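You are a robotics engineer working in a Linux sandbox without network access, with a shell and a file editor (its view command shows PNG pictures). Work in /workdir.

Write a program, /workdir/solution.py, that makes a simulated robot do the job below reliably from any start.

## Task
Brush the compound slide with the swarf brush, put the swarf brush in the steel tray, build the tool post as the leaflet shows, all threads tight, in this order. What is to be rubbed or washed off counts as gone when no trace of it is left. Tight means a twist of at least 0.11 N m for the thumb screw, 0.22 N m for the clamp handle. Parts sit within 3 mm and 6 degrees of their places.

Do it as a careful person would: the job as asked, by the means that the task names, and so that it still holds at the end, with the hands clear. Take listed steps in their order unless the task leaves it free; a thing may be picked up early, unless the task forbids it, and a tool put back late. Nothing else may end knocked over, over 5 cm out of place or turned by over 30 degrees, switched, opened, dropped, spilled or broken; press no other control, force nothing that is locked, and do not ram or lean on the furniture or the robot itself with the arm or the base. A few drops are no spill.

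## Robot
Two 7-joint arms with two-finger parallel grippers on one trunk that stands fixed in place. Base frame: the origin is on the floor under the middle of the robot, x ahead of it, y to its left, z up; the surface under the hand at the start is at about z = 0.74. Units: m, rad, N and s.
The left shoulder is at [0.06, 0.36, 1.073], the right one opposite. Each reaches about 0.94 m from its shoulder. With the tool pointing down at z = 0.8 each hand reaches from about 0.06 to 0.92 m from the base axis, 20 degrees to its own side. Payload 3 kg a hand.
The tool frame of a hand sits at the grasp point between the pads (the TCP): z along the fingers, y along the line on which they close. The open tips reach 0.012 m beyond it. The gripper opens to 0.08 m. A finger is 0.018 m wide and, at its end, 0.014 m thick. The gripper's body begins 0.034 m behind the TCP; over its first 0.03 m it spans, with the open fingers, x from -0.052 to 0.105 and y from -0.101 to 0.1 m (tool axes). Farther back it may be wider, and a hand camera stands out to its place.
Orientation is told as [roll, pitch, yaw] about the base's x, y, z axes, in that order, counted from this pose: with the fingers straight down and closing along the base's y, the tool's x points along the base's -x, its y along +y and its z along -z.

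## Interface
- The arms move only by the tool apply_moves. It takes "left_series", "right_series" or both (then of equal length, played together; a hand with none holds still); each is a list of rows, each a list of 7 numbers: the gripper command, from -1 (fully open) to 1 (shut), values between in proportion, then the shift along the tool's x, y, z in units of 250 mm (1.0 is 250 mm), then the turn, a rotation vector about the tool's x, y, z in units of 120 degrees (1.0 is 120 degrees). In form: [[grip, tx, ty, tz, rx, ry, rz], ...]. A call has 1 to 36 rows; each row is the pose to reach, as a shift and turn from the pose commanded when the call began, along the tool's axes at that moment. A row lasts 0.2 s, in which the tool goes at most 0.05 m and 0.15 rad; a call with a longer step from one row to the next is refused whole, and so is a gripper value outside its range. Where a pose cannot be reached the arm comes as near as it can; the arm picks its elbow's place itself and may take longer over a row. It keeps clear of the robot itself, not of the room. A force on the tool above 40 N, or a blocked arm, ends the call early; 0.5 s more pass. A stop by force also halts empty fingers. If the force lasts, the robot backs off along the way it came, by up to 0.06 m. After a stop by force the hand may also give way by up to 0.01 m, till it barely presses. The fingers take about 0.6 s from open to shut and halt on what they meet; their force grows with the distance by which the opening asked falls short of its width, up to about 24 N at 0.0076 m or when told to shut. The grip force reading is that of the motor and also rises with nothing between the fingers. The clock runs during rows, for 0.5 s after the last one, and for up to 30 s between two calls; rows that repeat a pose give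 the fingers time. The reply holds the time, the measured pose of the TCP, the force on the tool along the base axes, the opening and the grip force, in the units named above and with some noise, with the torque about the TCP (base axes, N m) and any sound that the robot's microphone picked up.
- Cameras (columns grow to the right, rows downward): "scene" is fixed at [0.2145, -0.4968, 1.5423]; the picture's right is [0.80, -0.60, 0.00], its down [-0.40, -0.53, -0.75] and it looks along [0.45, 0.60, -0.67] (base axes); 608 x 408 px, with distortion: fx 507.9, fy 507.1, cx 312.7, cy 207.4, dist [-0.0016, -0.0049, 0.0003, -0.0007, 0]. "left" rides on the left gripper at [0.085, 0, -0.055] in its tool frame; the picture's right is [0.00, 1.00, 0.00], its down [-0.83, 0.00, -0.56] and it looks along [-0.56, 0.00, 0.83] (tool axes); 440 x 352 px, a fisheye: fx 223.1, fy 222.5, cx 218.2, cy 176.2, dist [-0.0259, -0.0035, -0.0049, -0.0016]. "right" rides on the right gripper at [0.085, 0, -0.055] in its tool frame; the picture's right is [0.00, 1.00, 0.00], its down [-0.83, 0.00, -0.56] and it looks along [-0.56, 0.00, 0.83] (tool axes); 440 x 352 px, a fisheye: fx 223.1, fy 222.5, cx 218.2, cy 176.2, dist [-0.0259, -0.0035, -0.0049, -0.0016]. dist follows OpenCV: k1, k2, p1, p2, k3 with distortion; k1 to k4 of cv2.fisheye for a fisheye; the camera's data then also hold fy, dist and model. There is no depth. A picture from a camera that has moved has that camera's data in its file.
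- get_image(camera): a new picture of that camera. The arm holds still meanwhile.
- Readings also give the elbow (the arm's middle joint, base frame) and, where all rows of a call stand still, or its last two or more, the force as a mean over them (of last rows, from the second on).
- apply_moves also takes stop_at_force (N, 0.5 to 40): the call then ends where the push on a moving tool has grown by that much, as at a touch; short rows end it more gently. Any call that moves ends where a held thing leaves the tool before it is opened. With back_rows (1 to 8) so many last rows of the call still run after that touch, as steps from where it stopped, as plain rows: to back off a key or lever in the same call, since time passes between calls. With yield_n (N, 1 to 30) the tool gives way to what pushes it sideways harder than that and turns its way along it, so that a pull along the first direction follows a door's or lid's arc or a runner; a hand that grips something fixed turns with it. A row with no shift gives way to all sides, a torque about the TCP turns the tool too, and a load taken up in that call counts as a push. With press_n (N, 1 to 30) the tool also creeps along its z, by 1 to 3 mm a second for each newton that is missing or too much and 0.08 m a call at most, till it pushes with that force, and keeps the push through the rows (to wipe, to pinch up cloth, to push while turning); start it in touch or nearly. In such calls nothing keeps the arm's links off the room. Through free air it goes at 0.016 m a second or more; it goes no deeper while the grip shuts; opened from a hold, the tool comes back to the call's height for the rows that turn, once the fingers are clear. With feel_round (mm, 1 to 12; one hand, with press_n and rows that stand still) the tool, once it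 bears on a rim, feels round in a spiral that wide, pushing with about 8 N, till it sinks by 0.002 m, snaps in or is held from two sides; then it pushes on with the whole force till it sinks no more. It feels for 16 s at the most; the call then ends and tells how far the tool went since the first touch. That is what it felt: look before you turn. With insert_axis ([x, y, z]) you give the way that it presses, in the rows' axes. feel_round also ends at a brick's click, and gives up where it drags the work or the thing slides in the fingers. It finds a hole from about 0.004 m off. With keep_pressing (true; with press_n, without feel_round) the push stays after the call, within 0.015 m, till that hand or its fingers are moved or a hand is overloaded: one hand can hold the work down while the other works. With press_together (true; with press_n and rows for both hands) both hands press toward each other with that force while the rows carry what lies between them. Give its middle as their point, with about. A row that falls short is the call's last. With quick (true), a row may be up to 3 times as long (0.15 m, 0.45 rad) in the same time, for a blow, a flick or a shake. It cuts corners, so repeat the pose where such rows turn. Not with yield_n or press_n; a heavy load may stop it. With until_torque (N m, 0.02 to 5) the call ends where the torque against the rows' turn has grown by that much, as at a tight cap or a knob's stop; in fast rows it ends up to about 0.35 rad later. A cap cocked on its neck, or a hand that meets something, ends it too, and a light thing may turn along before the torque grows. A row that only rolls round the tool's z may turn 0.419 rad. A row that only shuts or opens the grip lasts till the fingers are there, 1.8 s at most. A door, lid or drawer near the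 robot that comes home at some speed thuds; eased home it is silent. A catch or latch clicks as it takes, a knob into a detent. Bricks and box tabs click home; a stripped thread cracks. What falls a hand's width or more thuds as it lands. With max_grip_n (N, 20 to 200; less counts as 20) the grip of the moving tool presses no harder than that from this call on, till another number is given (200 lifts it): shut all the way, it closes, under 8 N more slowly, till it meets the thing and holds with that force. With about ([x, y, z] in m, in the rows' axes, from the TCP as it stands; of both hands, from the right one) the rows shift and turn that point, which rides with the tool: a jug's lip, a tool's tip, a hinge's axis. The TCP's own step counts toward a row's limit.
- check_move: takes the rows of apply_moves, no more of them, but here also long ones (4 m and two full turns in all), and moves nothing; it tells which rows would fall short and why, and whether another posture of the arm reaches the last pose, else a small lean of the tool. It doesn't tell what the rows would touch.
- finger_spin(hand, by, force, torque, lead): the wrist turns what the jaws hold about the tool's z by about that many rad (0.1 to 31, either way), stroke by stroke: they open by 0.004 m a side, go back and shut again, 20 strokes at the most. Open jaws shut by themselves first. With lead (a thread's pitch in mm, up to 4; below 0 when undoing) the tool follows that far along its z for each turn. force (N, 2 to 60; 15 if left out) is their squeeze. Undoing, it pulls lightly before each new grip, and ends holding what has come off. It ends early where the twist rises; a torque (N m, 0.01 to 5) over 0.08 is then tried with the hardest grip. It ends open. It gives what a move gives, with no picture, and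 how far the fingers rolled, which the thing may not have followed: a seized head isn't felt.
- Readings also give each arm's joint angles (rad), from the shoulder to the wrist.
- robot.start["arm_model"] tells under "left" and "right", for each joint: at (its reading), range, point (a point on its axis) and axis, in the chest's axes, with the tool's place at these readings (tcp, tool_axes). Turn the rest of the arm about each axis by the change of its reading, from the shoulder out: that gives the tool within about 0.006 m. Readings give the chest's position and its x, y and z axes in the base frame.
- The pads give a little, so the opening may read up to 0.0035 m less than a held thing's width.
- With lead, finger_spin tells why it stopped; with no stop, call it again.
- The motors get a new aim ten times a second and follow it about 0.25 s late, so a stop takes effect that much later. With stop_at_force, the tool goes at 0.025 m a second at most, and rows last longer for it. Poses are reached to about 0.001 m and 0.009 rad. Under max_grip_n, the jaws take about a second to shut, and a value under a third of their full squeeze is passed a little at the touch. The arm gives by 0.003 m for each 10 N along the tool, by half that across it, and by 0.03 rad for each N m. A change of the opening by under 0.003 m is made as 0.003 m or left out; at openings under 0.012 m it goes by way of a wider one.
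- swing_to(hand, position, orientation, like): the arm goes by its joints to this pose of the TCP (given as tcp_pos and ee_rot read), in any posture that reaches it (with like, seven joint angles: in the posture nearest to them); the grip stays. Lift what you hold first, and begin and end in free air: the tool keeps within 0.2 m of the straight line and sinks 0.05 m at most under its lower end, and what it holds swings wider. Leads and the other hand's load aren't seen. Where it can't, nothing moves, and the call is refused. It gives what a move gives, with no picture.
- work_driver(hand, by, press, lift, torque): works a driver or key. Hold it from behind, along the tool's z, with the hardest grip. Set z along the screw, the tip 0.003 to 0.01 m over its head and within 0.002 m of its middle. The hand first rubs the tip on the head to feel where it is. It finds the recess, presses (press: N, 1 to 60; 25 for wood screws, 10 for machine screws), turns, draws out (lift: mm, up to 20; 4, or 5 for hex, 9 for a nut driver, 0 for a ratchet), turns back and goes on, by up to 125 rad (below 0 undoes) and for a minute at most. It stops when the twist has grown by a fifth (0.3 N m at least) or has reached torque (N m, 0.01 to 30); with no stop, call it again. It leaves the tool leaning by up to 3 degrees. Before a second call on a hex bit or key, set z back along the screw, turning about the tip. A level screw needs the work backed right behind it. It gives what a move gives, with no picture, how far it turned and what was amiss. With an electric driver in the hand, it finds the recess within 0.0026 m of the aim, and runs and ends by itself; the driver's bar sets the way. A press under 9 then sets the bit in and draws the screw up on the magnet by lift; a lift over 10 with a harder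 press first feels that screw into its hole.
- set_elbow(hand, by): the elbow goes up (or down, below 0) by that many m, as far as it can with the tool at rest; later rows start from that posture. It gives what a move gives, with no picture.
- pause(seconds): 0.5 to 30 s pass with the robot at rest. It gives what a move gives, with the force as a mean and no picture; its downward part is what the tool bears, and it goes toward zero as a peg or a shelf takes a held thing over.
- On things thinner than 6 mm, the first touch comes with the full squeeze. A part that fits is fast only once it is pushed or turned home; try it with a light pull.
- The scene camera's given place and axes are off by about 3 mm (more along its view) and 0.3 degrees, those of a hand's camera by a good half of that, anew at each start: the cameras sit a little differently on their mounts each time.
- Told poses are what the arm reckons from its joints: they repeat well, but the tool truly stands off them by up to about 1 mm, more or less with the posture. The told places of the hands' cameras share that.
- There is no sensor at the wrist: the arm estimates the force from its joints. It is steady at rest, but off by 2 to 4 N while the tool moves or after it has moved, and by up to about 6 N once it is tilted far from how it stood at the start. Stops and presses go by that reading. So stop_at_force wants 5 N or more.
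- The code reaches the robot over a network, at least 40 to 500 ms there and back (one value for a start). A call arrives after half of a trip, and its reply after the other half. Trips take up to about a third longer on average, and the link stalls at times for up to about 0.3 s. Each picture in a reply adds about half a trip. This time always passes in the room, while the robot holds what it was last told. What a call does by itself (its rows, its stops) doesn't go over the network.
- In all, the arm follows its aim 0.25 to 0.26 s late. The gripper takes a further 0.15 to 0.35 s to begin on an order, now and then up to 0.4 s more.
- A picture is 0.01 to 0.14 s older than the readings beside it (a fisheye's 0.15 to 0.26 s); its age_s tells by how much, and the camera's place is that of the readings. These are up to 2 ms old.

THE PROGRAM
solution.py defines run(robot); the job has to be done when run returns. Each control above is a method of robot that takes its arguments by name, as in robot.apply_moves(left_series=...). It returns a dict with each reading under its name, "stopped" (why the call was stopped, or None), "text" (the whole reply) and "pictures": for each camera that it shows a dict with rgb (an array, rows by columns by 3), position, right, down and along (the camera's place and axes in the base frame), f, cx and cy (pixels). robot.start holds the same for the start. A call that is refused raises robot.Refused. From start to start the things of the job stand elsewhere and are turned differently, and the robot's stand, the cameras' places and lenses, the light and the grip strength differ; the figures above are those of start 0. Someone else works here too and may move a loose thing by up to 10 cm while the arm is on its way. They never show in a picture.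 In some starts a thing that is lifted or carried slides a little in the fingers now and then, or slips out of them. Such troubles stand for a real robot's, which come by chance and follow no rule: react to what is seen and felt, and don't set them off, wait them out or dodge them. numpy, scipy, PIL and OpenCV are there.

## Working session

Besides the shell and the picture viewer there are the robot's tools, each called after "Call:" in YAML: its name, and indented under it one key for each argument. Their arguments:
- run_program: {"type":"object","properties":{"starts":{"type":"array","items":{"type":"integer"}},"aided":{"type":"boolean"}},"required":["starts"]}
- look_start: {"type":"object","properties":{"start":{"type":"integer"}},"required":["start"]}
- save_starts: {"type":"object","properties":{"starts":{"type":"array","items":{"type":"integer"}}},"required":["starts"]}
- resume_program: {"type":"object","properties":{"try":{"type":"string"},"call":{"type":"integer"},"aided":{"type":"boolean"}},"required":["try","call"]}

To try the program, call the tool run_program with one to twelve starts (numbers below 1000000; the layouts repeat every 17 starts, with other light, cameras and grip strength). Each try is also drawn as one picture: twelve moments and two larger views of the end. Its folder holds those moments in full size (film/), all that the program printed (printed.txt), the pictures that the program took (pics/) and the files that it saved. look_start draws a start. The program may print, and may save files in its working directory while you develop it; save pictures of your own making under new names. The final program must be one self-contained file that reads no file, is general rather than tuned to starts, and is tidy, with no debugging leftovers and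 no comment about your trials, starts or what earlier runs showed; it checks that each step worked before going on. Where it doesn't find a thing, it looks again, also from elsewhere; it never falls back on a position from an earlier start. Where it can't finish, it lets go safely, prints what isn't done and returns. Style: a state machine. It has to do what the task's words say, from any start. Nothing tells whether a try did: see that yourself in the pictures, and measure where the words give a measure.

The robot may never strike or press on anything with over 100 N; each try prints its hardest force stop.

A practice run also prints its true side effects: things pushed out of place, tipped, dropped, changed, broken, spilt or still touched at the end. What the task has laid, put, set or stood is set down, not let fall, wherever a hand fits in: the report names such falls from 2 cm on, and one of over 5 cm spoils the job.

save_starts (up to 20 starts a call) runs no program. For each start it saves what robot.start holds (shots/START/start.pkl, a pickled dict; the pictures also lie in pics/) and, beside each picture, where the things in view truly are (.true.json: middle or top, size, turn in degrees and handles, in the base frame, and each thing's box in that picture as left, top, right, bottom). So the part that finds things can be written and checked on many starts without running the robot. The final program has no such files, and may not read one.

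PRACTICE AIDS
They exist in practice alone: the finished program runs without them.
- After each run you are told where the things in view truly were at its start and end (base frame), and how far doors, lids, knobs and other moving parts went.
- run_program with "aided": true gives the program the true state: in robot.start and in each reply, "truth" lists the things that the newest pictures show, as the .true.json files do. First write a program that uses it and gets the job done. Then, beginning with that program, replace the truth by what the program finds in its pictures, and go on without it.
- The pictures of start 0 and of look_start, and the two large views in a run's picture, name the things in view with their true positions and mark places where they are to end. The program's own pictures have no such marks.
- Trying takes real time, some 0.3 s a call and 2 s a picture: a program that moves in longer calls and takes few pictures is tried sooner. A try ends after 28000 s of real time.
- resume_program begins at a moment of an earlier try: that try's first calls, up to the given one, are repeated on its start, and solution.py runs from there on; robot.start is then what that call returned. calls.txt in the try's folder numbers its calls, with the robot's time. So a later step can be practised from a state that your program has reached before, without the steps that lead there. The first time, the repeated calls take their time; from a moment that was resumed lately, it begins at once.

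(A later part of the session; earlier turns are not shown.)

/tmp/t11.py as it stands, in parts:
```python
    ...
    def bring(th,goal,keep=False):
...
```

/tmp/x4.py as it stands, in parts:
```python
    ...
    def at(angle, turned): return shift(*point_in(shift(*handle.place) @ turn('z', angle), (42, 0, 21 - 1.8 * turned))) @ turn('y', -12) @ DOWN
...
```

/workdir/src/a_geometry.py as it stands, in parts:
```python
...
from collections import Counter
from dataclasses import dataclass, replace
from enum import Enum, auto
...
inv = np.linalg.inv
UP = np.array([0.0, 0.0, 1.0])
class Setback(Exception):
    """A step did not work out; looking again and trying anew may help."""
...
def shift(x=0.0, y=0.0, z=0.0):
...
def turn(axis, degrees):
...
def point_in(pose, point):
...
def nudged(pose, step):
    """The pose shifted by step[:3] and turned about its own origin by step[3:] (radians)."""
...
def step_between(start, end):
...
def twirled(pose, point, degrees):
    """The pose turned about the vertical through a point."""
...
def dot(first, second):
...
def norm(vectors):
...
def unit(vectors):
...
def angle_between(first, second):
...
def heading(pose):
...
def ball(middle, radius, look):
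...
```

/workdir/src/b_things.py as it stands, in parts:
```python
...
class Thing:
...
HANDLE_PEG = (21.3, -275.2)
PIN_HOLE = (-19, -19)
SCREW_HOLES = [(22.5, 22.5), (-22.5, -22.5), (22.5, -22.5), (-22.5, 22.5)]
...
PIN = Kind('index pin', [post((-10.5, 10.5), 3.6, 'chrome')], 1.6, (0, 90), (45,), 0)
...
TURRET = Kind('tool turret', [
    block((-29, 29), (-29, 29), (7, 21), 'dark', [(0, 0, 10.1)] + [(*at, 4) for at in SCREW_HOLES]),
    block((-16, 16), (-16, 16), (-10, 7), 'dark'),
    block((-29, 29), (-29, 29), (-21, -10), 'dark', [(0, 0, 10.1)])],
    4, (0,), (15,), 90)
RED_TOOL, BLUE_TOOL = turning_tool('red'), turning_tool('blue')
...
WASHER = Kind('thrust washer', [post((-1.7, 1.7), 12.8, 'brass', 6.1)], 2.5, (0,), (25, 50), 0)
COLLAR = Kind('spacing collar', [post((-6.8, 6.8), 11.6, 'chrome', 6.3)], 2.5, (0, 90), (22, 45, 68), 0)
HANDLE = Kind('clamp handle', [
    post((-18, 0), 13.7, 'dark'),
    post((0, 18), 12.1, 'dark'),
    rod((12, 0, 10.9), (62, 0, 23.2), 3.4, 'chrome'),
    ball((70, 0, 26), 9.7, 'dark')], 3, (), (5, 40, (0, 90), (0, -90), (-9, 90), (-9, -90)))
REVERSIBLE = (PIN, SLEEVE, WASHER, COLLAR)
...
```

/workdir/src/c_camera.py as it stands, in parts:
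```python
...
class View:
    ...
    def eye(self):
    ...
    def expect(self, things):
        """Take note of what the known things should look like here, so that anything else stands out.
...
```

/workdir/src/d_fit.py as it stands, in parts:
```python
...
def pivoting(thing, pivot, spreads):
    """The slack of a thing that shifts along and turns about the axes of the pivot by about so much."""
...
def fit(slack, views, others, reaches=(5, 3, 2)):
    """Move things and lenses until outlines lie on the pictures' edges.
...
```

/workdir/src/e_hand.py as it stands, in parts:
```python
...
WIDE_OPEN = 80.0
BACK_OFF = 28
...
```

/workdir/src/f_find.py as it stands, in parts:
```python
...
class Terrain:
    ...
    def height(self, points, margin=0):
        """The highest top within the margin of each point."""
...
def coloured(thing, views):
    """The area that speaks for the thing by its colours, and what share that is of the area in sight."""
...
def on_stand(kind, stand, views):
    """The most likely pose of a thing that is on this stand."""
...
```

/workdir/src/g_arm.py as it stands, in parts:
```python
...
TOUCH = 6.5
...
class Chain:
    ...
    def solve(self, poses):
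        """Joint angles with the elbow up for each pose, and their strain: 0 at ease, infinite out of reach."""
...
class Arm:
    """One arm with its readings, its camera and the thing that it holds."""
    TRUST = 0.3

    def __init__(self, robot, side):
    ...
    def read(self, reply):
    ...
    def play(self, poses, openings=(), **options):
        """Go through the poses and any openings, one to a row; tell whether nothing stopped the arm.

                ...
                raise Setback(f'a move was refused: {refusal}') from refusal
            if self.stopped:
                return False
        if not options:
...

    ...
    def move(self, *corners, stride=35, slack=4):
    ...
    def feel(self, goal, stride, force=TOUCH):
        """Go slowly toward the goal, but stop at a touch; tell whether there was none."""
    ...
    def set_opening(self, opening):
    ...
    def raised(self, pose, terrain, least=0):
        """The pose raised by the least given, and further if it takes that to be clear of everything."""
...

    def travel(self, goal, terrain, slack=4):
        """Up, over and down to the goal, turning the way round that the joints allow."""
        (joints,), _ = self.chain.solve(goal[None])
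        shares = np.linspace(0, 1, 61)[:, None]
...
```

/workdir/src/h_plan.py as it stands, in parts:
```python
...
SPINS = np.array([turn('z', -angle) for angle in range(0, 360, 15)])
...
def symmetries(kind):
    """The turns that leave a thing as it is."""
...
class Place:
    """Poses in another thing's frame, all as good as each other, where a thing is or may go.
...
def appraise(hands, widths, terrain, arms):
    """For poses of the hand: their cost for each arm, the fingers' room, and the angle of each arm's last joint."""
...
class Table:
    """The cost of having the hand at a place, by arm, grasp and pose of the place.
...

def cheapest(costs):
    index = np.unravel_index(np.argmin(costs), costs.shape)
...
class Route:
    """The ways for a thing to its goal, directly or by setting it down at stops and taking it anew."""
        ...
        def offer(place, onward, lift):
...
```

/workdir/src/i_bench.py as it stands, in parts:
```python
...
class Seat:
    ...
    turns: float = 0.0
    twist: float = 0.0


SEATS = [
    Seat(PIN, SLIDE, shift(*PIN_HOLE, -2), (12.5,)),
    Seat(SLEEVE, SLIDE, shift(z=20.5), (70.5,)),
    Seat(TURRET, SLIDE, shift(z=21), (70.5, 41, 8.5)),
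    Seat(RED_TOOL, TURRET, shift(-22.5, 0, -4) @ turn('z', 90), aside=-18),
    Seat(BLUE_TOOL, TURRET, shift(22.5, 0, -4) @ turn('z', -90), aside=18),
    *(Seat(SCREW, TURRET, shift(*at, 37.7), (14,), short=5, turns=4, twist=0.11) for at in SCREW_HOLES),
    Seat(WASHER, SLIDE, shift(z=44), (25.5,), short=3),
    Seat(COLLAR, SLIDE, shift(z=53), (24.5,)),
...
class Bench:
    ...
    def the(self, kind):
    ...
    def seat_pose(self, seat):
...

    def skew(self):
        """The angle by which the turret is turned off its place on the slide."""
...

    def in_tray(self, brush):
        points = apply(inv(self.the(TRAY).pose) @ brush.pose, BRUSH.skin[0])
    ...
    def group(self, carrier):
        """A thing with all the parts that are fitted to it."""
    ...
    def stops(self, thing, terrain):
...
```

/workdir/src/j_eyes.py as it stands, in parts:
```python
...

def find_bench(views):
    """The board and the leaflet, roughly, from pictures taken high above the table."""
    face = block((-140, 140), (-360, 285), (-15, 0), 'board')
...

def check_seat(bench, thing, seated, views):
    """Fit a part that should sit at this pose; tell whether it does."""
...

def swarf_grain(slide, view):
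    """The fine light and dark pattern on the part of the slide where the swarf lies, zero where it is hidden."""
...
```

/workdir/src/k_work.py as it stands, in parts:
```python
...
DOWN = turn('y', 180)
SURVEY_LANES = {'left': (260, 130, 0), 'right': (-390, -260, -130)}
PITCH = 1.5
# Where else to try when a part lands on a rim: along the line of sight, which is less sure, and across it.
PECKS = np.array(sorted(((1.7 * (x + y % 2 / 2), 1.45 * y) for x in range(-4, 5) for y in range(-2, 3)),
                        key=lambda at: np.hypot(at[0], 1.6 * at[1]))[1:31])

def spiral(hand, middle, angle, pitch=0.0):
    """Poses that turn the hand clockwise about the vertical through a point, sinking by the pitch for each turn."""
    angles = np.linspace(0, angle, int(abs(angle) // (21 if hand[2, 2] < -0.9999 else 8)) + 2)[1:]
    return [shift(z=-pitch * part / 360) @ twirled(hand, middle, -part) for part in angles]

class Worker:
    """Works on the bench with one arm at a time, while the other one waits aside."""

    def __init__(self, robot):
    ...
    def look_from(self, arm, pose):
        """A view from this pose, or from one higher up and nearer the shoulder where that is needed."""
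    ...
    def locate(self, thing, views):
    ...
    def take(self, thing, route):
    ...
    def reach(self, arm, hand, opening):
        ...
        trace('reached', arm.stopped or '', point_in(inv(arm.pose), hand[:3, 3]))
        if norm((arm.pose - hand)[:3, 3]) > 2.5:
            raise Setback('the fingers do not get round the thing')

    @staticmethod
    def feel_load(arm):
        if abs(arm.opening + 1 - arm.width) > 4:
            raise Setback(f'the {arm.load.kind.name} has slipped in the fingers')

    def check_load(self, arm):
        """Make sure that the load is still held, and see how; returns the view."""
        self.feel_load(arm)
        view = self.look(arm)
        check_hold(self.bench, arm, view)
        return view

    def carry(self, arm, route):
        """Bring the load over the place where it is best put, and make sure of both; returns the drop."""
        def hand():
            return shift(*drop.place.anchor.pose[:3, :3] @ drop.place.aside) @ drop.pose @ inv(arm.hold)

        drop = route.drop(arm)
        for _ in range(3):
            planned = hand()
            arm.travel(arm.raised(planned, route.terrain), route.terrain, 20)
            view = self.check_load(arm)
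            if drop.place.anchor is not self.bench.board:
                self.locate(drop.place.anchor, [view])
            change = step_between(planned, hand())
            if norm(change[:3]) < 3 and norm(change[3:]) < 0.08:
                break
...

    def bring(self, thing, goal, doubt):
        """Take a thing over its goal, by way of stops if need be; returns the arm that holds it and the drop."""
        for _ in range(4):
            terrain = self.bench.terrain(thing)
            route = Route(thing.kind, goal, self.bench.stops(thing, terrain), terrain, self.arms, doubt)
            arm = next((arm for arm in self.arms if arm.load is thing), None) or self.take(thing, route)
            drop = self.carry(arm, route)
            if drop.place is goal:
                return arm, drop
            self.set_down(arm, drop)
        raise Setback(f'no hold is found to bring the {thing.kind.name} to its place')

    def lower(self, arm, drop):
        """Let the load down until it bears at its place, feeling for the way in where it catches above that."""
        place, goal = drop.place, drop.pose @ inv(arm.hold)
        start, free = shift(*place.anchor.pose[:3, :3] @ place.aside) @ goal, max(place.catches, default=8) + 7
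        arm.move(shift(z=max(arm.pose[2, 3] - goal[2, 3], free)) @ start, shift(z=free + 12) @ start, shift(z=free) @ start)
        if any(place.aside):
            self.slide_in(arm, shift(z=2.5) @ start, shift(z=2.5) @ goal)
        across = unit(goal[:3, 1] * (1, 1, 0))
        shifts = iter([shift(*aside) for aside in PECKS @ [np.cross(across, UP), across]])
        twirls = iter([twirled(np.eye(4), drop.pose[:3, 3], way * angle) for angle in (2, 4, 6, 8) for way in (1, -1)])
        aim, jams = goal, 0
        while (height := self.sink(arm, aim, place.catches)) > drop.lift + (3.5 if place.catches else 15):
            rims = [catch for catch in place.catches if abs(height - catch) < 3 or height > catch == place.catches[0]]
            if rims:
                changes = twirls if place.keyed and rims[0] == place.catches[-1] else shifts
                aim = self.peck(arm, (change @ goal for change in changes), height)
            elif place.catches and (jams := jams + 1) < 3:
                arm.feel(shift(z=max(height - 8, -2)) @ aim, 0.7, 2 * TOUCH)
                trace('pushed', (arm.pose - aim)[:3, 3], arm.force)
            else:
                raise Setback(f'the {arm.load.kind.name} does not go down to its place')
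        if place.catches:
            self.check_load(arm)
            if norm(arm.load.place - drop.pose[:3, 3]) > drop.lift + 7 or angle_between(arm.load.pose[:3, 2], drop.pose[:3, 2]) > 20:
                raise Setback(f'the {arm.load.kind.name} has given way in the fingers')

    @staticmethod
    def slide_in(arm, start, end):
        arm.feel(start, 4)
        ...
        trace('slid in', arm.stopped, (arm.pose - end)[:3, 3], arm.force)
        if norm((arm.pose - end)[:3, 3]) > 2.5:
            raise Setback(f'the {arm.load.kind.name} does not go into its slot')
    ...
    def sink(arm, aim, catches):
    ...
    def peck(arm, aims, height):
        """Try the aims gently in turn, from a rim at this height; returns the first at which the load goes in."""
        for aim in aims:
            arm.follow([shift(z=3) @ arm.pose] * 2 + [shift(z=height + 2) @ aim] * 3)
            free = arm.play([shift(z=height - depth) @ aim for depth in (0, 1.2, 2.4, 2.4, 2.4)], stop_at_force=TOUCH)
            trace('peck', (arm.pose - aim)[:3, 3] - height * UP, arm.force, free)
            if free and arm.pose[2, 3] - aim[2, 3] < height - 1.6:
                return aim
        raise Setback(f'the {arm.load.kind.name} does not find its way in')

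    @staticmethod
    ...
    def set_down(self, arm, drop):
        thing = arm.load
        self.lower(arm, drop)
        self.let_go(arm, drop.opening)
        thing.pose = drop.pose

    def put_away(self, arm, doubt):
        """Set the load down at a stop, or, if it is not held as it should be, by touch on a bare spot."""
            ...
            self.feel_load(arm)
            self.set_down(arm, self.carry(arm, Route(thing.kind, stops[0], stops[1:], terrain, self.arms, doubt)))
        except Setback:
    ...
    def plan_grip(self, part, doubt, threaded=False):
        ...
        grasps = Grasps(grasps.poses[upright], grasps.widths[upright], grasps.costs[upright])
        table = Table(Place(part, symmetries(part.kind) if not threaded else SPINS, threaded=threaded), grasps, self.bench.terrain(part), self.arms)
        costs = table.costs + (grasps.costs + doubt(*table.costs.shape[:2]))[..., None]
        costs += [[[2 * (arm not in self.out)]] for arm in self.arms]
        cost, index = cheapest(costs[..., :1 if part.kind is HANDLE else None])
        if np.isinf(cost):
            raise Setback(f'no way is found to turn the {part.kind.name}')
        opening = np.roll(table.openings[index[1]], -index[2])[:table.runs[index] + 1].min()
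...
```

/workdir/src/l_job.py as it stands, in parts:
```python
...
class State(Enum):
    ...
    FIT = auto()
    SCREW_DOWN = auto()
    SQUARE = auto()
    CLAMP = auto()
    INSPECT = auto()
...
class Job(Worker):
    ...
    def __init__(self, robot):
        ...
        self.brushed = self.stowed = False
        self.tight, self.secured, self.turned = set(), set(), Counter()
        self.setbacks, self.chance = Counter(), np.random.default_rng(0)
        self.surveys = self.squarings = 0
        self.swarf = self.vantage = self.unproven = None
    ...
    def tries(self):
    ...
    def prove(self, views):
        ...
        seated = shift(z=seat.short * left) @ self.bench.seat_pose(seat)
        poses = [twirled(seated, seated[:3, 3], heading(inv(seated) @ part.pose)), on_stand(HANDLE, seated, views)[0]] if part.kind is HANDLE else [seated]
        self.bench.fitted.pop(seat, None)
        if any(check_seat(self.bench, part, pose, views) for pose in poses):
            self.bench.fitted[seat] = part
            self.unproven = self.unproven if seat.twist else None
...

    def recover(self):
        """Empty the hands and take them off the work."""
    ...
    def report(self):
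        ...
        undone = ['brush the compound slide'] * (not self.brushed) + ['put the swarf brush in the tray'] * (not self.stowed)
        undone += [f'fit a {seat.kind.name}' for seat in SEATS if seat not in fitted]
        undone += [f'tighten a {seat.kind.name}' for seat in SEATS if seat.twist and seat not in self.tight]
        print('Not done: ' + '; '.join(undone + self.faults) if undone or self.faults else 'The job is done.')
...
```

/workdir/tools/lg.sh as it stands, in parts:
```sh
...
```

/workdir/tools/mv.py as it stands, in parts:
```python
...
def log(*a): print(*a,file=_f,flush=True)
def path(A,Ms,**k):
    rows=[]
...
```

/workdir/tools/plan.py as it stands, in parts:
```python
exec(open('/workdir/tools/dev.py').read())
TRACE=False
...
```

```bash
cd /workdir; cat tools/ed.py
python3 - <<'E'
exec(open('tools/ed.py').read())
G,H,I,J,K,L=[f'/workdir/src/{n}.py' for n in ('g_arm','h_plan','i_bench','j_eyes','k_work','l_job')]
import inspect
def sub(f,a,b):
    s=open(f).read(); assert s.count(a)==1,(f,a,s.count(a)); open(f,'w').write(s.replace(a,b))
def between(f,a,b,new):
    s=open(f).read(); assert s.count(a)==1,(f,a); i=s.index(a); j=len(s) if b is None else s.index(b,i+1); open(f,'w').write(s[:i]+new+s[j:])
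sub('/workdir/src/b_things.py',"ball((70, 0, 26), 9.7","ball(HANDLE_BALL, 9.7")
sub('/workdir/src/b_things.py',"PIN_HOLE = ","HANDLE_BALL = (70, 0, 26)\nPIN_HOLE = ")
# ---- arm
sub(G,'''holds."""
    TRUST = 0.3
''','''holds."""
''')
between(G,"            if self.stopped:\n                return False","    def path(",'''            if self.stopped or poses and 'out of reach' in self.text:
                return False
        if not options:
            lag = step_between(self.aim, self.told)
            if norm(lag[:3]) > 2.5: trace('   lag', lag)
            self.aim = nudged(self.aim, lag * np.repeat([1 - 1.2 / max(norm(lag[:3]), 1.7), 0.3], 3))
        return True

    def short_of(self, pose):
        return norm((self.pose - pose)[:3, 3])

    def follow(self, poses, slack=4, openings=()):
        """Go through the poses, and make sure of ending within the slack of the last."""
        free = self.play(poses, openings)
        if free and slack < self.short_of(poses[-1]) < 20:
            free = self.play(self.path(poses[-1:]))
        if not free or self.short_of(poses[-1]) > slack:
            raise Setback(f'the {self.side} arm was held up: {self.stopped or "it fell short"}')

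''')
sub(G,'''    def travel(self, goal, terrain, slack=4):
        """Up, over and down to the goal, turning the way round that the joints allow."""
''','''    def right_elbow(self, terrain):
        """Bring the elbow back up, high above the bench, if it has wandered far aside."""
        pose = shift(z=70) @ self.raised(self.pose, terrain)
        told = pose @ inv(self.offset)
        (joints,), (strain,) = self.chain.solve(told[None])
        if abs(joints[2] - self.joints[2]) < 0.6 or np.isinf(strain):
            return
        self.move(pose, slack=40)
        angles = Rotation.from_matrix(told[:3, :3] * (-1, 1, -1)).as_euler('xyz')
        trace('elbow', self.joints, joints)
        with suppress(self.robot.Refused):
            self.read(self.robot.swing_to(hand=self.side, position=(told[:3, 3] / 1000).tolist(),
                                          orientation=angles.tolist(), like=joints.tolist()))
            self.aim = self.told
            trace('swung', self.joints, self.short_of(pose))

    def travel(self, goal, terrain, slack=4):
        """Up, over and down to the goal, turning the way round that the joints allow."""
        self.right_elbow(terrain)
'''.replace('right_elbow','mind_elbow'))
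sub(G,"            if norm(lag[:3]) > 2.5: trace('   lag', lag)\n","            trace('   lag', lag) if norm(lag[:3]) > 2.5 else None\n")
sub('/workdir/src/a_geometry.py',"from dataclasses","from contextlib import suppress\nfrom dataclasses")
# ---- seats
sub(I,'''needs.
    """''','''needs.
    Clamps is the kind of part that can no longer be shifted once this one is on.
    """''')
sub(I,"    twist: float = 0.0\n","    twist: float = 0.0\n    clamps: Kind = None\n")
sub(I,"short=5, turns=4, twist=0.11) for at in SCREW_HOLES),","short=5, turns=4, twist=0.11, clamps=tool)\n      for at, tool in zip(SCREW_HOLES, (BLUE_TOOL, RED_TOOL, None, None))),")
sub(I,"(25.5,), short=3)","(25.5,), short=3, clamps=TURRET)")
between(I,"    def skew(self):","    def in_tray(","")
# ---- eyes
between(J,"def check_seat(","def swarf_grain(",'''def misfit(bench, part, seated, views):
    """Fit a part that should sit at one of these poses; tell how far off it is, where 1 is just allowed."""
    scene, whole = bench.scene(*bench.group(part)), bench.whole(part)
    for view in views:
        view.expect(scene)
    spreads = SEAT_PLAY.get(part.kind, (0.5, 0.5, 2, 0.02, 0.02, 0.05))

    def tried(pose, angle):
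        found = Thing(whole.kind, pose @ turn('z', angle))
        return fit({found: pivoting(found, pose, spreads)}, views, scene, (8, 5, 3, 2)), found, pose

    offers = itertools.starmap(tried, itertools.product(seated, (0, -4, 4) if part.kind in SEAT_PLAY else (0,)))
    outlined, found, pose = max(offers, key=lambda offer: offer[0])
    off = step_between(pose, found.pose)
    trace('seat', part.kind.name, outlined, coloured(found, views)[1], off * np.repeat([1, 57.3], 3))
    seen('seat', views, [found], scene)
    if outlined < 0.35:
        return np.inf
    bench.move(part, nudged(pose, off * (1, 1, 0, 0, 0, 1)))
    return max(norm(off[:3]) / 3, np.degrees(norm(off[3:])) / 6)


''')
sub(J,"\ndef find_bench(",'''
TOOL_PLAY = (3, 3, 1, 0.01, 0.02, 0.05)
SEAT_PLAY = {RED_TOOL: TOOL_PLAY, BLUE_TOOL: TOOL_PLAY, TURRET: (1, 1, 2, 0.02, 0.02, 0.05)}


def find_bench(''')
# ---- worker
between(K,"PECKS = ","\n\ndef spiral",'''PECKS = np.array(sorted(((1.15 * (x + y % 2 / 2), y) for x in range(-6, 7) for y in range(-3, 4)),
                        key=lambda at: np.hypot(at[0], 1.4 * at[1]))[1:61])
''')
sub(K,"        if norm((arm.pose - hand)[:3, 3]) > 2.5:","        if arm.short_of(hand) > 2.5:")
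sub(K,"        if norm((arm.pose - end)[:3, 3]) > 2.5:","        if arm.short_of(end) > 2.5:")
between(K,"    def bring(self","    @staticmethod\n    def slide_in",'''    def bring(self, thing, goal, doubt):
        """Take a thing to its goal, by way of stops if need be; returns the arm, which still holds it, and the drop."""
        for _ in range(4):
            terrain = self.bench.terrain(thing)
            route = Route(thing.kind, goal, self.bench.stops(thing, terrain), terrain, self.arms, doubt)
            arm = next((arm for arm in self.arms if arm.load is thing), None) or self.take(thing, route)
            drop = self.deliver(arm, route)
            if drop.place is goal:
                return arm, drop
            self.leave(arm, drop)
        raise Setback(f'no hold is found to bring the {thing.kind.name} to its place')

    def deliver(self, arm, route):
        """Carry the load on and, unless it is to work there, let it down; if it misses at first, look once more."""
        drop = self.carry(arm, route)
        if not drop.place.reaches and not self.lower(arm, drop, insist=False):
            drop = self.carry(arm, route)
            self.lower(arm, drop, insist=True)
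        return drop

    def lower(self, arm, drop, insist):
        """Let the load down until it bears at its place, feeling for the way in where it catches above that.

        Unless told to insist, it gives up, and tells so, if the load lands on the first rim.
        """
        place, goal = drop.place, drop.pose @ inv(arm.hold)
        start, free = shift(*place.anchor.pose[:3, :3] @ place.aside) @ goal, max(place.catches, default=8) + 7
        arm.move(*(shift(z=height) @ start for height in (max(arm.pose[2, 3] - goal[2, 3], free), free + 12, free)))
        if any(place.aside):
            self.slide_in(arm, shift(z=2.5) @ start, shift(z=2.5) @ goal)
        across = unit(goal[:3, 1] * (1, 1, 0))
        shifts = iter([shift(*aside) for aside in PECKS @ [np.cross(across, UP), across]])
        twirls = iter([twirled(np.eye(4), drop.pose[:3, 3], way * angle) for angle in (2, 4, 6, 8) for way in (1, -1)])
        aim, jams, home = goal, 0, drop.lift + (3.5 if place.catches else 15)
        while (height := self.sink(arm, aim, place.catches)) > home or drop.run and not self.thread_on(arm, drop.run):
            rims = [catch for catch in place.catches if -6 < height - catch < (np.inf if catch == place.catches[0] else 3)]
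            if rims and rims[0] == place.catches[0] and not insist:
                return False
            if rims:
                changes = twirls if place.keyed and rims[0] == place.catches[-1] else shifts
                aim = self.peck(arm, (change @ goal for change in changes), height)
            elif place.catches and (jams := jams + 1) < 3:
                arm.feel(shift(z=max(height - 8, -2)) @ aim, 0.7, 2 * TOUCH)
                trace('pushed', (arm.pose - aim)[:3, 3], arm.force)
            else:
                raise Setback(f'the {arm.load.kind.name} does not go down to its place')
        if place.catches and not drop.run:
            self.check_load(arm)
            off, tilt = norm(arm.load.place - drop.pose[:3, 3]), angle_between(arm.load.pose[:3, 2], drop.pose[:3, 2])
            if off > drop.lift + 7 or tilt > 20:
                raise Setback(f'the {arm.load.kind.name} has given way in the fingers')
        return True

''')
between(K,"        for aim in aims:\n","        raise Setback(f'the {arm.load.kind.name} does not find",'''        for aim in aims:
            lifted = shift(z=height + 2 - arm.pose[2, 3]) @ arm.pose
            poses = [lifted] * 2 + [shift(z=height + above) @ aim for above in (2, 2, 0.5, -1, -2.2, -2.2)]
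            arm.play(poses, stop_at_force=3 * TOUCH)
            trace('peck', (arm.pose - aim)[:3, 3] - height * UP, arm.force, arm.stopped)
            if arm.pose[2, 3] - aim[2, 3] < height - 1.6:
                return aim
''')
between(K,"    @staticmethod\n    def let_go","    def put_away",'''    def thread_on(self, arm, run):
        """Turn the load by the run, and tell whether it then withstands a light pull; if not, turn it back."""
        start, middle = arm.pose, arm.load.place
        self.stroke(arm, middle, run)
        lifted = shift(z=5) @ arm.pose
        caught = not arm.feel(lifted, 0.7) and arm.short_of(lifted) > 2.5
        trace('pulled', caught, arm.short_of(lifted), arm.force)
        if not caught:
            arm.move(lifted, shift(z=5) @ start)
        return caught

    @staticmethod
    def let_go(arm, opening):
        arm.set_opening(opening)
        arm.load = None
        arm.move(arm.pose @ shift(z=-BACK_OFF), stride=10, slack=10)

    def leave(self, arm, drop):
        thing = arm.load
        self.let_go(arm, drop.opening)
        thing.pose = drop.pose

''')
sub(K,"self.set_down(arm, self.carry(arm, Route(","self.leave(arm, self.deliver(arm, Route(")
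between(K,"    @staticmethod\n    def stroke(",None,'''    @staticmethod
    def stroke(arm, middle, run, twist=0.6):
        """Turn the hand about a point by the run, or until it is resisted with the twist; returns the angle."""
        start = arm.pose
        arm.play(spiral(start, middle, run, PITCH), until_torque=twist)
        trace('stroke', twist, run, clockwise(start[:3, 1], arm.pose[:3, 1]), 'torque', arm.torque, 'force', arm.force)
        return clockwise(start[:3, 1], arm.pose[:3, 1])

    def plan_crank(self, handle, doubt):
        """The arm, and the slant of its hand, whose shut fingers best go all round with the handle's ball."""
        slants = np.array([spun @ turn('y', tilt) @ DOWN for spun in SPINS for tilt in range(-36, 37, 9)])
        hands = np.array([shift(*point_in(handle.pose @ spun, HANDLE_BALL)) @ slants for spun in SPINS[::2]])
        costs = appraise(hands.reshape(-1, 4, 4), np.zeros(12 * len(slants)), self.bench.terrain(handle), self.arms)[0]
        costs = costs.reshape(len(self.arms), 12, -1).max(1)
        cost, (arm, slant) = cheapest(costs + doubt(*costs.shape))
        if np.isinf(cost):
            raise Setback('no way is found to turn the clamp handle')
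        trace('plan crank', self.arms[arm].side, cost, slants[slant][:3, 2], slants[slant][:3, 0])
        return self.arms[arm], slants[slant]

    def look_at_post(self):
        """Views of the tool post from the near side, by the arm that is at work."""
        arm, middle = self.out[0], self.bench.the(TURRET).place
        arm.set_opening(WIDE_OPEN)
        return [self.look_from(arm, shift(*middle + (-30, way, 110)) @ turn('z', -way / 2) @ DOWN) for way in (70, 0, -70)]
''')
sub(K,"\n\nclass Worker:",'''

def clockwise(first, second):
    """The angle, from -90 on, by which the second direction lies clockwise of the first when seen from above."""
    return (np.degrees(np.arctan2(first[1], first[0]) - np.arctan2(second[1], second[0])) + 90) % 360 - 90


class Worker:''')
E
grep -n "set_down\|skew\|check_seat" src/*.py | cut -c1-140; W=200 tools/lg.sh 028_start5 544 552
```

```text
def sub(f,a,b):
    f='/workdir/src/'+f if '/' not in f else f
    s=open(f).read(); assert s.count(a)>=1,(f,a); open(f,'w').write(s.replace(a,b))
def between(f,a,b,new):
    f='/workdir/src/'+f if '/' not in f else f
    s=open(f).read(); i=s.index(a); j=len(s) if b is None else s.index(b,i+1); open(f,'w').write(s[:i]+new+s[j:])
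src/h_plan.py:135:    With a skew the hand is turned off by that angle about the vertical, and closing it turns the thing after it.
src/h_plan.py:138:    def __init__(self, place, grasps, terrain, arms, skew=0):
src/h_plan.py:140:        self.hands[..., :3, :3] = turn('z', skew)[:3, :3] @ self.hands[..., :3, :3]
src/h_plan.py:142:        widths, self.costs = np.repeat(grasps.widths + abs(skew) / 2, shape[1]), 0
src/h_plan.py:146:            self.costs = np.maximum(self.costs, costs.reshape(-1, *shape) + abs(skew) / 8)
src/h_plan.py:226:        for skew in (0, 15, -15, 30, -30) if thing.kind.repeat == 0 else (0,):
src/h_plan.py:227:            table = Table(Place(thing, symmetries(thing.kind)), self.grasps, self.terrain, self.arms, skew)
src/l_job.py:80:        if seat.kind is WASHER and abs(self.bench.skew()) > 2 and self.squarings < 3:
src/l_job.py:91:        if any(check_seat(self.bench, part, pose, views) for pose in poses):
src/l_job.py:134:            self.set_down(*self.bring(screw, holes[0], self.doubt))
src/l_job.py:164:        self.set_down(arm, drop)
src/l_job.py:213:        skew = self.bench.skew()
src/l_job.py:214:        pick.arm.follow(spiral(pick.arm.pose, turret.place, skew - 1))
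src/l_job.py:215:        self.bench.move(turret, twirled(turret.pose, turret.place, -skew))
src/l_job.py:218:        trace('skew', skew, '->', self.bench.skew())
src/l_job.py:232:            trace('lever lag', heading(inv(meant) @ handle.pose), 'turned', self.turned[seat], 'skew', self.bench.skew())
src/l_job.py:243:        trace('skew', self.bench.skew())
src/l_job.py:244:        if abs(self.bench.skew()) > 6:
src/l_job.py:245:            self.faults.append('the tool turret sits askew')
src/l_job.py:247:            if seat.carrier is TURRET and not check_seat(self.bench, part, self.bench.seat_pose(seat), views):
[544 1209s] confirm tool turret 0.58 0.29 [0.29 -0.02 -0. 0. 0. 0.35]
[544 1209s] truth tool turret err [-0.7 0.8 -0.] tilt 0/0 yaw 90/0.0 z 0.802 
[544 1209s] seat clamp handle 0.43 0.4 [0.18 0.16 0.41 0.15 0.14 1.03]
[544 1209s] truth clamp handle err [2.1 -34. 0.3] tilt 0/0 yaw -27/37.0 z 0.868 
[544 1209s] lever lag 1.03 turned 4.25 skew -0.01
[544 1209s] ==== INSPECT real 1599s
[551 1221s] confirm tool turret 0.58 0.24 [0.04 -0.09 -0. 0. -0. -0.43]
[551 1221s] truth tool turret err [-0.7 0.7 -0.] tilt 0/0 yaw 90/0.0 z 0.802 
[551 1221s] skew -0.44
[551 1221s] seat red tool 0.63 0.52 [-1.09 -3.17 -0.07 -0.02 0.2 3.56]
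[551 1221s] truth red tool err [-0.9 0.9 -0.1] tilt 0/0 yaw -177/93.0 z 0.798 
[551 1221s] seat thumb screw 0.66 0.28 [-0.18 -0.14 -0.07 0.11 -0.25 -0.]
[551 1221s] truth thumb screw err [-0.2 0.2 -0.4] tilt 0/0 yaw 90/171.0 z 0.825 
[551 1221s] ==== FINISH real 1611s
[552 1227s] END real 1615s
```

```bash
cd /workdir; cat > tools/ed.py <<'E'
import glob
def _f(f): return f if '/' in f else glob.glob(f'/workdir/src/{f}*')[0]
def sub(f,a,b,n=1):
    f=_f(f); s=open(f).read(); assert s.count(a)==n,(f,a,s.count(a)); open(f,'w').write(s.replace(a,b))
def between(f,a,b,new):
    f=_f(f); s=open(f).read(); assert s.count(a)==1,(f,a,s.count(a)); i=s.index(a); j=len(s) if b is None else s.index(b,i+1); open(f,'w').write(s[:i]+new+s[j:])
E
python3 - <<'E'
exec(open('tools/ed.py').read())
L='l'
sub(L,"    SCREW_DOWN = auto()\n    SQUARE = auto()\n","    ALIGN = auto()\n    SCREW_DOWN = auto()\n")
sub(L,"self.tight, self.secured, self.turned = set(), set(), Counter()","self.secured, self.aligned, self.tight, self.turned = set(), set(), set(), Counter()")
sub(L,"self.surveys = self.squarings = 0","self.surveys = 0")
sub(L,'''        if seat.kind is WASHER and abs(self.bench.skew()) > 2 and self.squarings < 3:
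            return State.SQUARE
        return State.FIT''','''        return State.ALIGN if seat.clamps and seat.clamps not in self.aligned else State.FIT''')
between(L,"        poses = [twirled(seated","            self.bench.fitted[seat] = part",'''        poses = [seated]
        if part.kind is HANDLE:
            poses = [seated @ turn('z', heading(inv(seated) @ part.pose)), on_stand(HANDLE, seated, views)[0]]
        allowed = 2.5 if part.kind in (RED_TOOL, BLUE_TOOL) else 1.3 if part.kind is TURRET else 0.95
        self.bench.fitted.pop(seat, None)
        if misfit(self.bench, part, poses, views) < allowed:
''')
sub(L,"self.set_down(*self.bring(screw, holes[0], self.doubt))","self.leave(*self.bring(screw, holes[0], self.doubt))")
sub(L,"        self.set_down(arm, drop)\n","        self.leave(arm, drop)\n")
between(L,"        self.lower(arm, drop)\n","    def recover(",'''        self.unproven, self.turned[seat] = (seat, part), drop.run / 360
        self.let_go(arm, drop.opening)
        self.prove_from(arm)
        return self.due()

    def align(self):
        """Bring the part that is about to be clamped back to its place, off which screwing may have shaken it."""
        seat = next(seat for seat in SEATS if seat.kind is self.open_seat().clamps)
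        part = self.bench.fitted[seat]
        for limit in (0.4, 0.5, 0.7):
            views = self.look_at_post()
            if seat.carrier is TURRET:
                self.locate(self.bench.the(TURRET), views)
            off = misfit(self.bench, part, [self.bench.seat_pose(seat)], views)
            if off < limit or off < 1 and self.tries():
                self.aligned.add(seat.kind)
                return self.due()
            if np.isinf(off):
                del self.bench.fitted[seat]
                break
            self.nudge(part, self.bench.seat_pose(seat), self.doubt)
        raise Setback(f'the {part.kind.name} does not stay in its place')

    def screw_down(self):
        """Give a screw all its turns and a little more, and go on until two strokes in a row are resisted at once."""
        seat, screw = self.unproven
        screw.pose = shift(z=self.bench.seat_pose(seat)[2, 3] + 2 - screw.place[2]) @ screw.pose
        pick, run = self.plan_grip(screw, self.doubt, threaded=True)
        self.reach(pick.arm, pick.hand, pick.opening)
        angle = resisted = 0
        while resisted < 2:
            beyond = self.turned[seat] - seat.turns
            if beyond > 2:
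                self.turned[seat] = seat.turns
                raise Setback('the thumb screw does not get tight')
            self.grip_anew(pick, screw, angle)
            angle = self.stroke(pick.arm, screw.place, run, seat.twist if beyond > 0.1 else MOST_TWIST)
            resisted = resisted + 1 if angle < 26 else 0
            self.turned[seat] += (angle - 2) / 360
        self.let_go(pick.arm, pick.opening)
        return self.tightened(pick.arm)

    def clamp(self):
        """Push the handle round by its ball, at last in small steps, until it bears well over the twist asked for."""
        seat, handle = self.unproven
        arm, slant = self.plan_crank(handle, self.doubt)

        def behind_ball(angle):
            return shift(*point_in(handle.pose @ turn('z', 18 - angle), HANDLE_BALL) + UP) @ slant

        self.reach(arm, behind_ball(-20), 0)
        pushes, enough = [0.0], seat.twist * 1000 / HANDLE_BALL[0] + 4
        while min(pushes[-2:]) < enough:
            left = 360 * (seat.turns - self.turned[seat])
            if left < -400:
                self.turned[seat] = seat.turns
                raise Setback('the clamp handle does not get tight')
            rows = int(np.clip((left - 30) / 3.5, 1, 30)) if max(pushes[-4:]) < 5.5 else 1
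            free = arm.play([behind_ball(3.5 * row) for row in [*range(1, rows + 1), rows]], stop_at_force=enough + 1)
            angle = clockwise(behind_ball(0)[:3, 3] - handle.place, (arm.aim @ arm.offset)[:3, 3] - handle.place)
            handle.pose = handle.pose @ turn('z', -angle) @ shift(z=-seat.short / seat.turns * angle / 360)
            self.turned[seat] += angle / 360
            pushes.append(dot(arm.force, handle.pose[:3, 1]) if free else enough)
            trace('crank', self.turned[seat], heading(handle.pose), pushes[-1], arm.force, free)
        arm.move(behind_ball(-15))
        self.let_go(arm, 0)
        pushed = handle.pose
        state = self.tightened(arm)
        trace('lever lag', heading(inv(pushed) @ handle.pose))
        return state

    def tightened(self, arm):
        """Count a thread as tight once its part is also seen to have gone all the way down."""
        seat, _ = self.unproven
        self.turned[seat] = seat.turns
        self.prove_from(arm)
        self.tight.add(seat)
        self.unproven = None
        return self.due()

    def inspect(self):
        """See that the later steps have left the earlier parts in their places."""
        views = self.look_at_post()
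        for seat, part in self.bench.fitted.items():
            if TURRET in (seat.kind, seat.carrier) and misfit(self.bench, part, [self.bench.seat_pose(seat)], views) > 1:
                self.faults.append(f'keep the {part.kind.name} in its place')
        return State.FINISH

''')
sub(L,'''        pushed = handle.pose
        state = self.tightened(arm)
        trace('lever lag', heading(inv(pushed) @ handle.pose))
        return state
''','''        return self.tightened(arm)
''')
sub(L,"f'fit a {","f'fit the {"); sub(L,"f'tighten a {","f'tighten the {")
sub('k',"PITCH = 1.5\n","PITCH, MOST_TWIST = 1.5, 0.6\n"); sub('k',"twist=0.6):","twist=MOST_TWIST):")
sub('k',"    def plan_crank(",'''    def nudge(self, part, pose, doubt):
        """Grip a fitted part and slide it the little way to this pose."""
        pick, _ = self.plan_grip(part, doubt)
        self.reach(pick.arm, pick.hand, pick.opening)
        self.grip_anew(pick, part)
        pick.arm.feel(pose @ inv(part.pose) @ pick.hand, 1, 2 * TOUCH)
        self.bench.move(part, pose)
        self.let_go(pick.arm, pick.opening)

    def plan_crank(''')
sub('k',"        table = Table(Place(part, symmetries(part.kind) if not threaded else SPINS, threaded=threaded), grasps, self.bench.terrain(part), self.arms)\n",
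"        place = Place(part, SPINS if threaded else symmetries(part.kind), threaded=threaded)\n        table = Table(place, grasps, self.bench.terrain(part), self.arms)\n")
sub('k',"cheapest(costs[..., :1 if part.kind is HANDLE else None])","cheapest(costs)")
sub('k',"no way is found to turn the {part.kind.name}","no way is found to grip the {part.kind.name}")
E
python3 tools/build.py; cat /tmp/plan.txt | cut -c1-330
```

```text
2437 lines
{'swarf brush': 803, 'index pin': 576, 'centre sleeve': 1139, 'tool turret': 294, 'red tool': 672, 'blue tool': 672, 'thumb screw': 719, 'thrust washer': 126, 'spacing collar': 857, 'clamp handle': 3100} 4.774299621582031
L1 52s bru:l12/18 bru:l0/0 pin:r20/20>S>l0/0 sle:r30/30 tur:l0/0 red:r12/12 blu:l1/0 scr:r35/45[90@0,2] scr:r60/40w8>F>l28/52[90@0,2] scr:l13/37[90@0,2] scr:l60/40w8>F>r20/60[90@0,2] was:l3/0 col:l0/0 han:r27/30[180@0,1]
L0 53s bru:l12/18 bru:l1/0 pin:l0/0 sle:r30/30 tur:l5/5 red:r12/12 blu:l2/0 scr:l1/5w44>F>l28/52[90@0,2] scr:r36/30w44>F>l28/52[90@0,2] scr:l22/60(4,2)[90@0,2] scr:r14/37[90@0,2] was:l4/0 col:l20/20 han:r27/30[180@0,1]
L2 95s bru:l12/18 bru:l1/0 pin:FAILno way i[-150, -59, -11] sle:l0/0 tur:l0/0 red:r5/5 blu:l12/12 scr:l21/60[90@0,2] scr:r20/60[90@5,2] scr:r11/37[90@0,2] scr:r8/37[90@0,2] was:l15/12 col:l5/5 han:r17/20[180@5,1]
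L3 105s bru:l21/10 bru:l2/0 pin:r12/12 sle:r12/12 tur:l12/12 red:r5/5 blu:l12/12 scr:r26/25(4,0)>F>r20/60[90@0,2] scr:r21/60[75@20,2] scr:r29/52[90@20,2] scr:r50/30(4,0)[90@0,2] was:r3/5 col:r30/30 han:r4/0[180@0,1]
L4 47s bru:l6/25 bru:l1/0 pin:l0/0 sle:r30/30 tur:l0/0 red:r12/12 blu:l1/0 scr:l28/52[90@0,2] scr:l7/5w44>F>l28/52[90@0,2] scr:r28/45[90@0,2] scr:l17/37[90@0,2] was:l4/0 col:FAILno way i[131, -266, 7] han:r27/30[180@0,1]
L5 54s bru:l13/18 bru:l6/5 pin:l20/20(1,3) sle:l30/30 tur:l5/5 red:r12/12 blu:l0/0 scr:r20/60[90@0,2] scr:r8/5w44>F>l28/52[90@0,2] scr:r58/52(4,2)[90@0,2] scr:r21/60[90@0,2] was:l2/0 col:l0/0 han:r26/30[180@0,1]
L6 54s bru:l13/18 bru:l2/0 pin:r30/30>F>l12/12 sle:l30/30 tur:l12/12 red:l12/12 blu:l13/12 scr:r8/5>F>l20/60[90@0,4] scr:l20/60[30@20,4] scr:l28/52[90@30,2] scr:r49/60[90@0,2] was:l8/5 col:l53/37 han:l34/37[120@20,2]
L7 56s bru:l12/18 bru:l1/0 pin:l12/12 sle:r30/30 tur:l0/0 red:r12/12 blu:l1/0 scr:l28/52[90@0,2] scr:l28/52[90@0,2] scr:l21/12w44>F>l28/52[90@0,2] scr:l22/10w8>F>r20/60[90@0,2] was:l3/0 col:l12/12 han:FAILno way i[81, -393, -2][180@0,1]
L8 43s bru:l12/18 bru:l2/0 pin:l20/20(0,3) sle:l31/60 tur:l0/0 red:r12/12 blu:l0/0 scr:r30/52[90@0,2] scr:r29/52[90@0,2] scr:l20/60[90@0,2] scr:l4/45[90@0,2] was:l4/0 col:l0/0 han:r26/30[180@0,1]
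L9 44s bru:l20/10 bru:l1/0 pin:r20/20(0,3) sle:r12/12 tur:l0/0 red:r12/12 blu:l12/12 scr:l20/60[90@0,2] scr:r21/60(4,2)[75@20,2] scr:r29/52[90@0,2] scr:l18/10>F>l20/60[90@0,2] was:r9/12 col:r38/12 han:r17/20[180@0,1]
L10 42s bru:l13/18 bru:l1/0 pin:l0/0 sle:r30/30 tur:l5/5 red:r20/20 blu:l1/0 scr:r14/10>F>r20/60[90@0,2] scr:r20/60[90@0,2] scr:l20/60[90@0,2] scr:l20/60[90@0,2] was:l3/0 col:l0/0 han:r27/30[180@0,1]
L11 44s bru:l31/0 bru:l1/0 pin:r12/12 sle:r12/12 tur:l20/20 red:r12/12 blu:l13/12 scr:r20/60[90@0,2] scr:r25/25>F>r28/52[75@20,2] scr:r21/60[75@20,2] scr:r20/60[90@0,2] was:r3/0 col:r0/0 han:FAILno way i[81, -386, -1][180@0,1]
L12 33s bru:l21/10 bru:l1/0 pin:r20/20(0,3) sle:l0/0 tur:l12/12 red:r12/12 blu:l12/12 scr:r21/60[90@0,2] scr:r21/60[90@20,2] scr:r51/60[90@0,2] scr:r20/60[90@0,2] was:r10/12 col:l45/45(1,4) han:r17/20[180@0,1]
L13 46s bru:l13/18 bru:l1/0 pin:l0/0 sle:r30/30 tur:l6/12 red:r12/12 blu:l12/12 scr:l21/60[90@0,2] scr:r28/52[90@5,2] scr:l2/5w44>F>l28/52[90@0,2] scr:r25/25(3,0)>F>r28/52[90@0,2] was:l14/12 col:r20/20 han:r37/60[180@0,1]
L14 44s bru:l13/18 bru:l1/0 pin:l0/0 sle:r30/30 tur:l0/0 red:r12/12 blu:l0/0 scr:r10/5w44>F>l28/52[90@0,2] scr:l11/10>F>l28/52[90@0,2] scr:l15/45[90@0,2] scr:l28/52[90@0,2] was:l3/0 col:r45/45(1,4) han:r26/30[180@0,1]
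L15 47s bru:l12/18 bru:l1/0 pin:r0/0>S>l0/0 sle:r30/30 tur:l0/0 red:r5/5 blu:l12/12 scr:r10/10>F>r20/60[90@0,2] scr:r20/60[90@5,2] scr:l5/5>F>l20/60[90@0,2] scr:l11/37[90@0,2] was:l13/12 col:r20/20 han:r32/60[180@0,1]
L16 42s bru:l12/18 bru:l1/0 pin:l20/20(1,3) sle:l0/0 tur:l0/0 red:r12/12 blu:l0/0 scr:r11/10>F>r20/60[90@0,2] scr:r20/60[90@0,2] scr:l15/10>F>l28/52[90@0,2] scr:r20/60[90@0,2] was:l3/0 col:r30/30 han:r26/30[180@0,1]
```

```bash
cd /workdir; export OMP_NUM_THREADS=1 OPENBLAS_NUM_THREADS=1; sed -n '85,101p' tools/dev.py; cat > /tmp/q.py <<'E'
exec(open('/workdir/tools/dev.py').read())
ims=[]
for L,k in ((2,PIN),(4,COLLAR),(7,HANDLE),(11,HANDLE),(12,COLLAR),(14,COLLAR)):
    b,arms=bench_of(L); t=b.the(k); T=b.terrain()
    xs,ys=np.mgrid[100:-100:-0.5,100:-100:-0.5]; h=T.height(np.dstack([xs+t.place[0],ys+t.place[1]])); h0=b.terrain(t).height(np.dstack([xs+t.place[0],ys+t.place[1]]))
    im=cv2.applyColorMap(np.uint8(np.clip((h-735)*4,0,255)),cv2.COLORMAP_VIRIDIS)[:,:,::-1].copy(); im[h>h0]=(255,80,80)
    cv2.putText(im,f'L{L}',(5,20),0,0.7,(255,255,255),2); ims.append(im)
    print(L,k.name,t.place.round(1),'x',t.pose[:3,0].round(2),'z',t.pose[:3,2].round(2),'board',point_in(inv(b.board.pose),t.place).round(1))
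save(grid(ims,3))
E
python3 /tmp/q.py
```

```text
def loaded(L):
    yc,lenses,views,truth=survey(L); ths,lp=pickle.load(open('/workdir/data/found.pkl','rb'))[L]
    for k in lp: lenses[k].pose=lp[k]
    return views,truth,[Thing(KINDS[n],p) for n,p in ths]
def near(views,c,n): 
    vs=[v for v in views if v.shows(np.array([c]),[])[0]]
    return sorted(vs,key=lambda v:norm(v.eye-c))[:n]
def label(im,t):
    im=np.ascontiguousarray(im); cv2.putText(im,str(t),(2,14),0,0.45,(255,255,255),1); return im
def trace(*a): 
    if TRACE: print(*[np.round(x,2) if isinstance(x,(np.ndarray,float)) else x for x in a])
TRACE=True
class FakeRobot:
    def __init__(s,L): s.start=pickle.load(open(f'/workdir/shots/{L}/start.pkl','rb'))
def bench_of(L):
    views,truth,sc=loaded(L); b=Bench(sc[0],sc[2]); b.things=sc[3:]; r=FakeRobot(L)
    return b,[Arm(r,'left'),Arm(r,'right')]
2 index pin [595.2   6.5 743.6] x [-0.02  0.24 -0.97] z [1.   0.08 0.  ] board [-150.4  -58.9  -11.3]
4 spacing collar [ 876.5 -150.2  761.8] x [-0.97 -0.24 -0.  ] z [-0.  0.  1.] board [ 131.4 -266.1    6.8]
7 clamp handle [ 826.6 -277.3  753. ] x [-0.53  0.82  0.2 ] z [0.84 0.54 0.01] board [  81.4 -392.8   -1.7]
11 clamp handle [ 825.  -420.2  754.1] x [-0.95  0.26  0.19] z [ 0.26  0.97 -0.04] board [  80.6 -385.8   -1.1]
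12 spacing collar [ 591.2 -168.2  746.7] x [ 0.78 -0.63  0.  ] z [-0. -0.  1.] board [-152.9 -183.4   -8.6]
14 spacing collar [ 672.5 -263.1  751.6] x [ 0.2  -0.   -0.98] z [0. 1. 0.] board [ -72.2 -378.2   -3.5]
```

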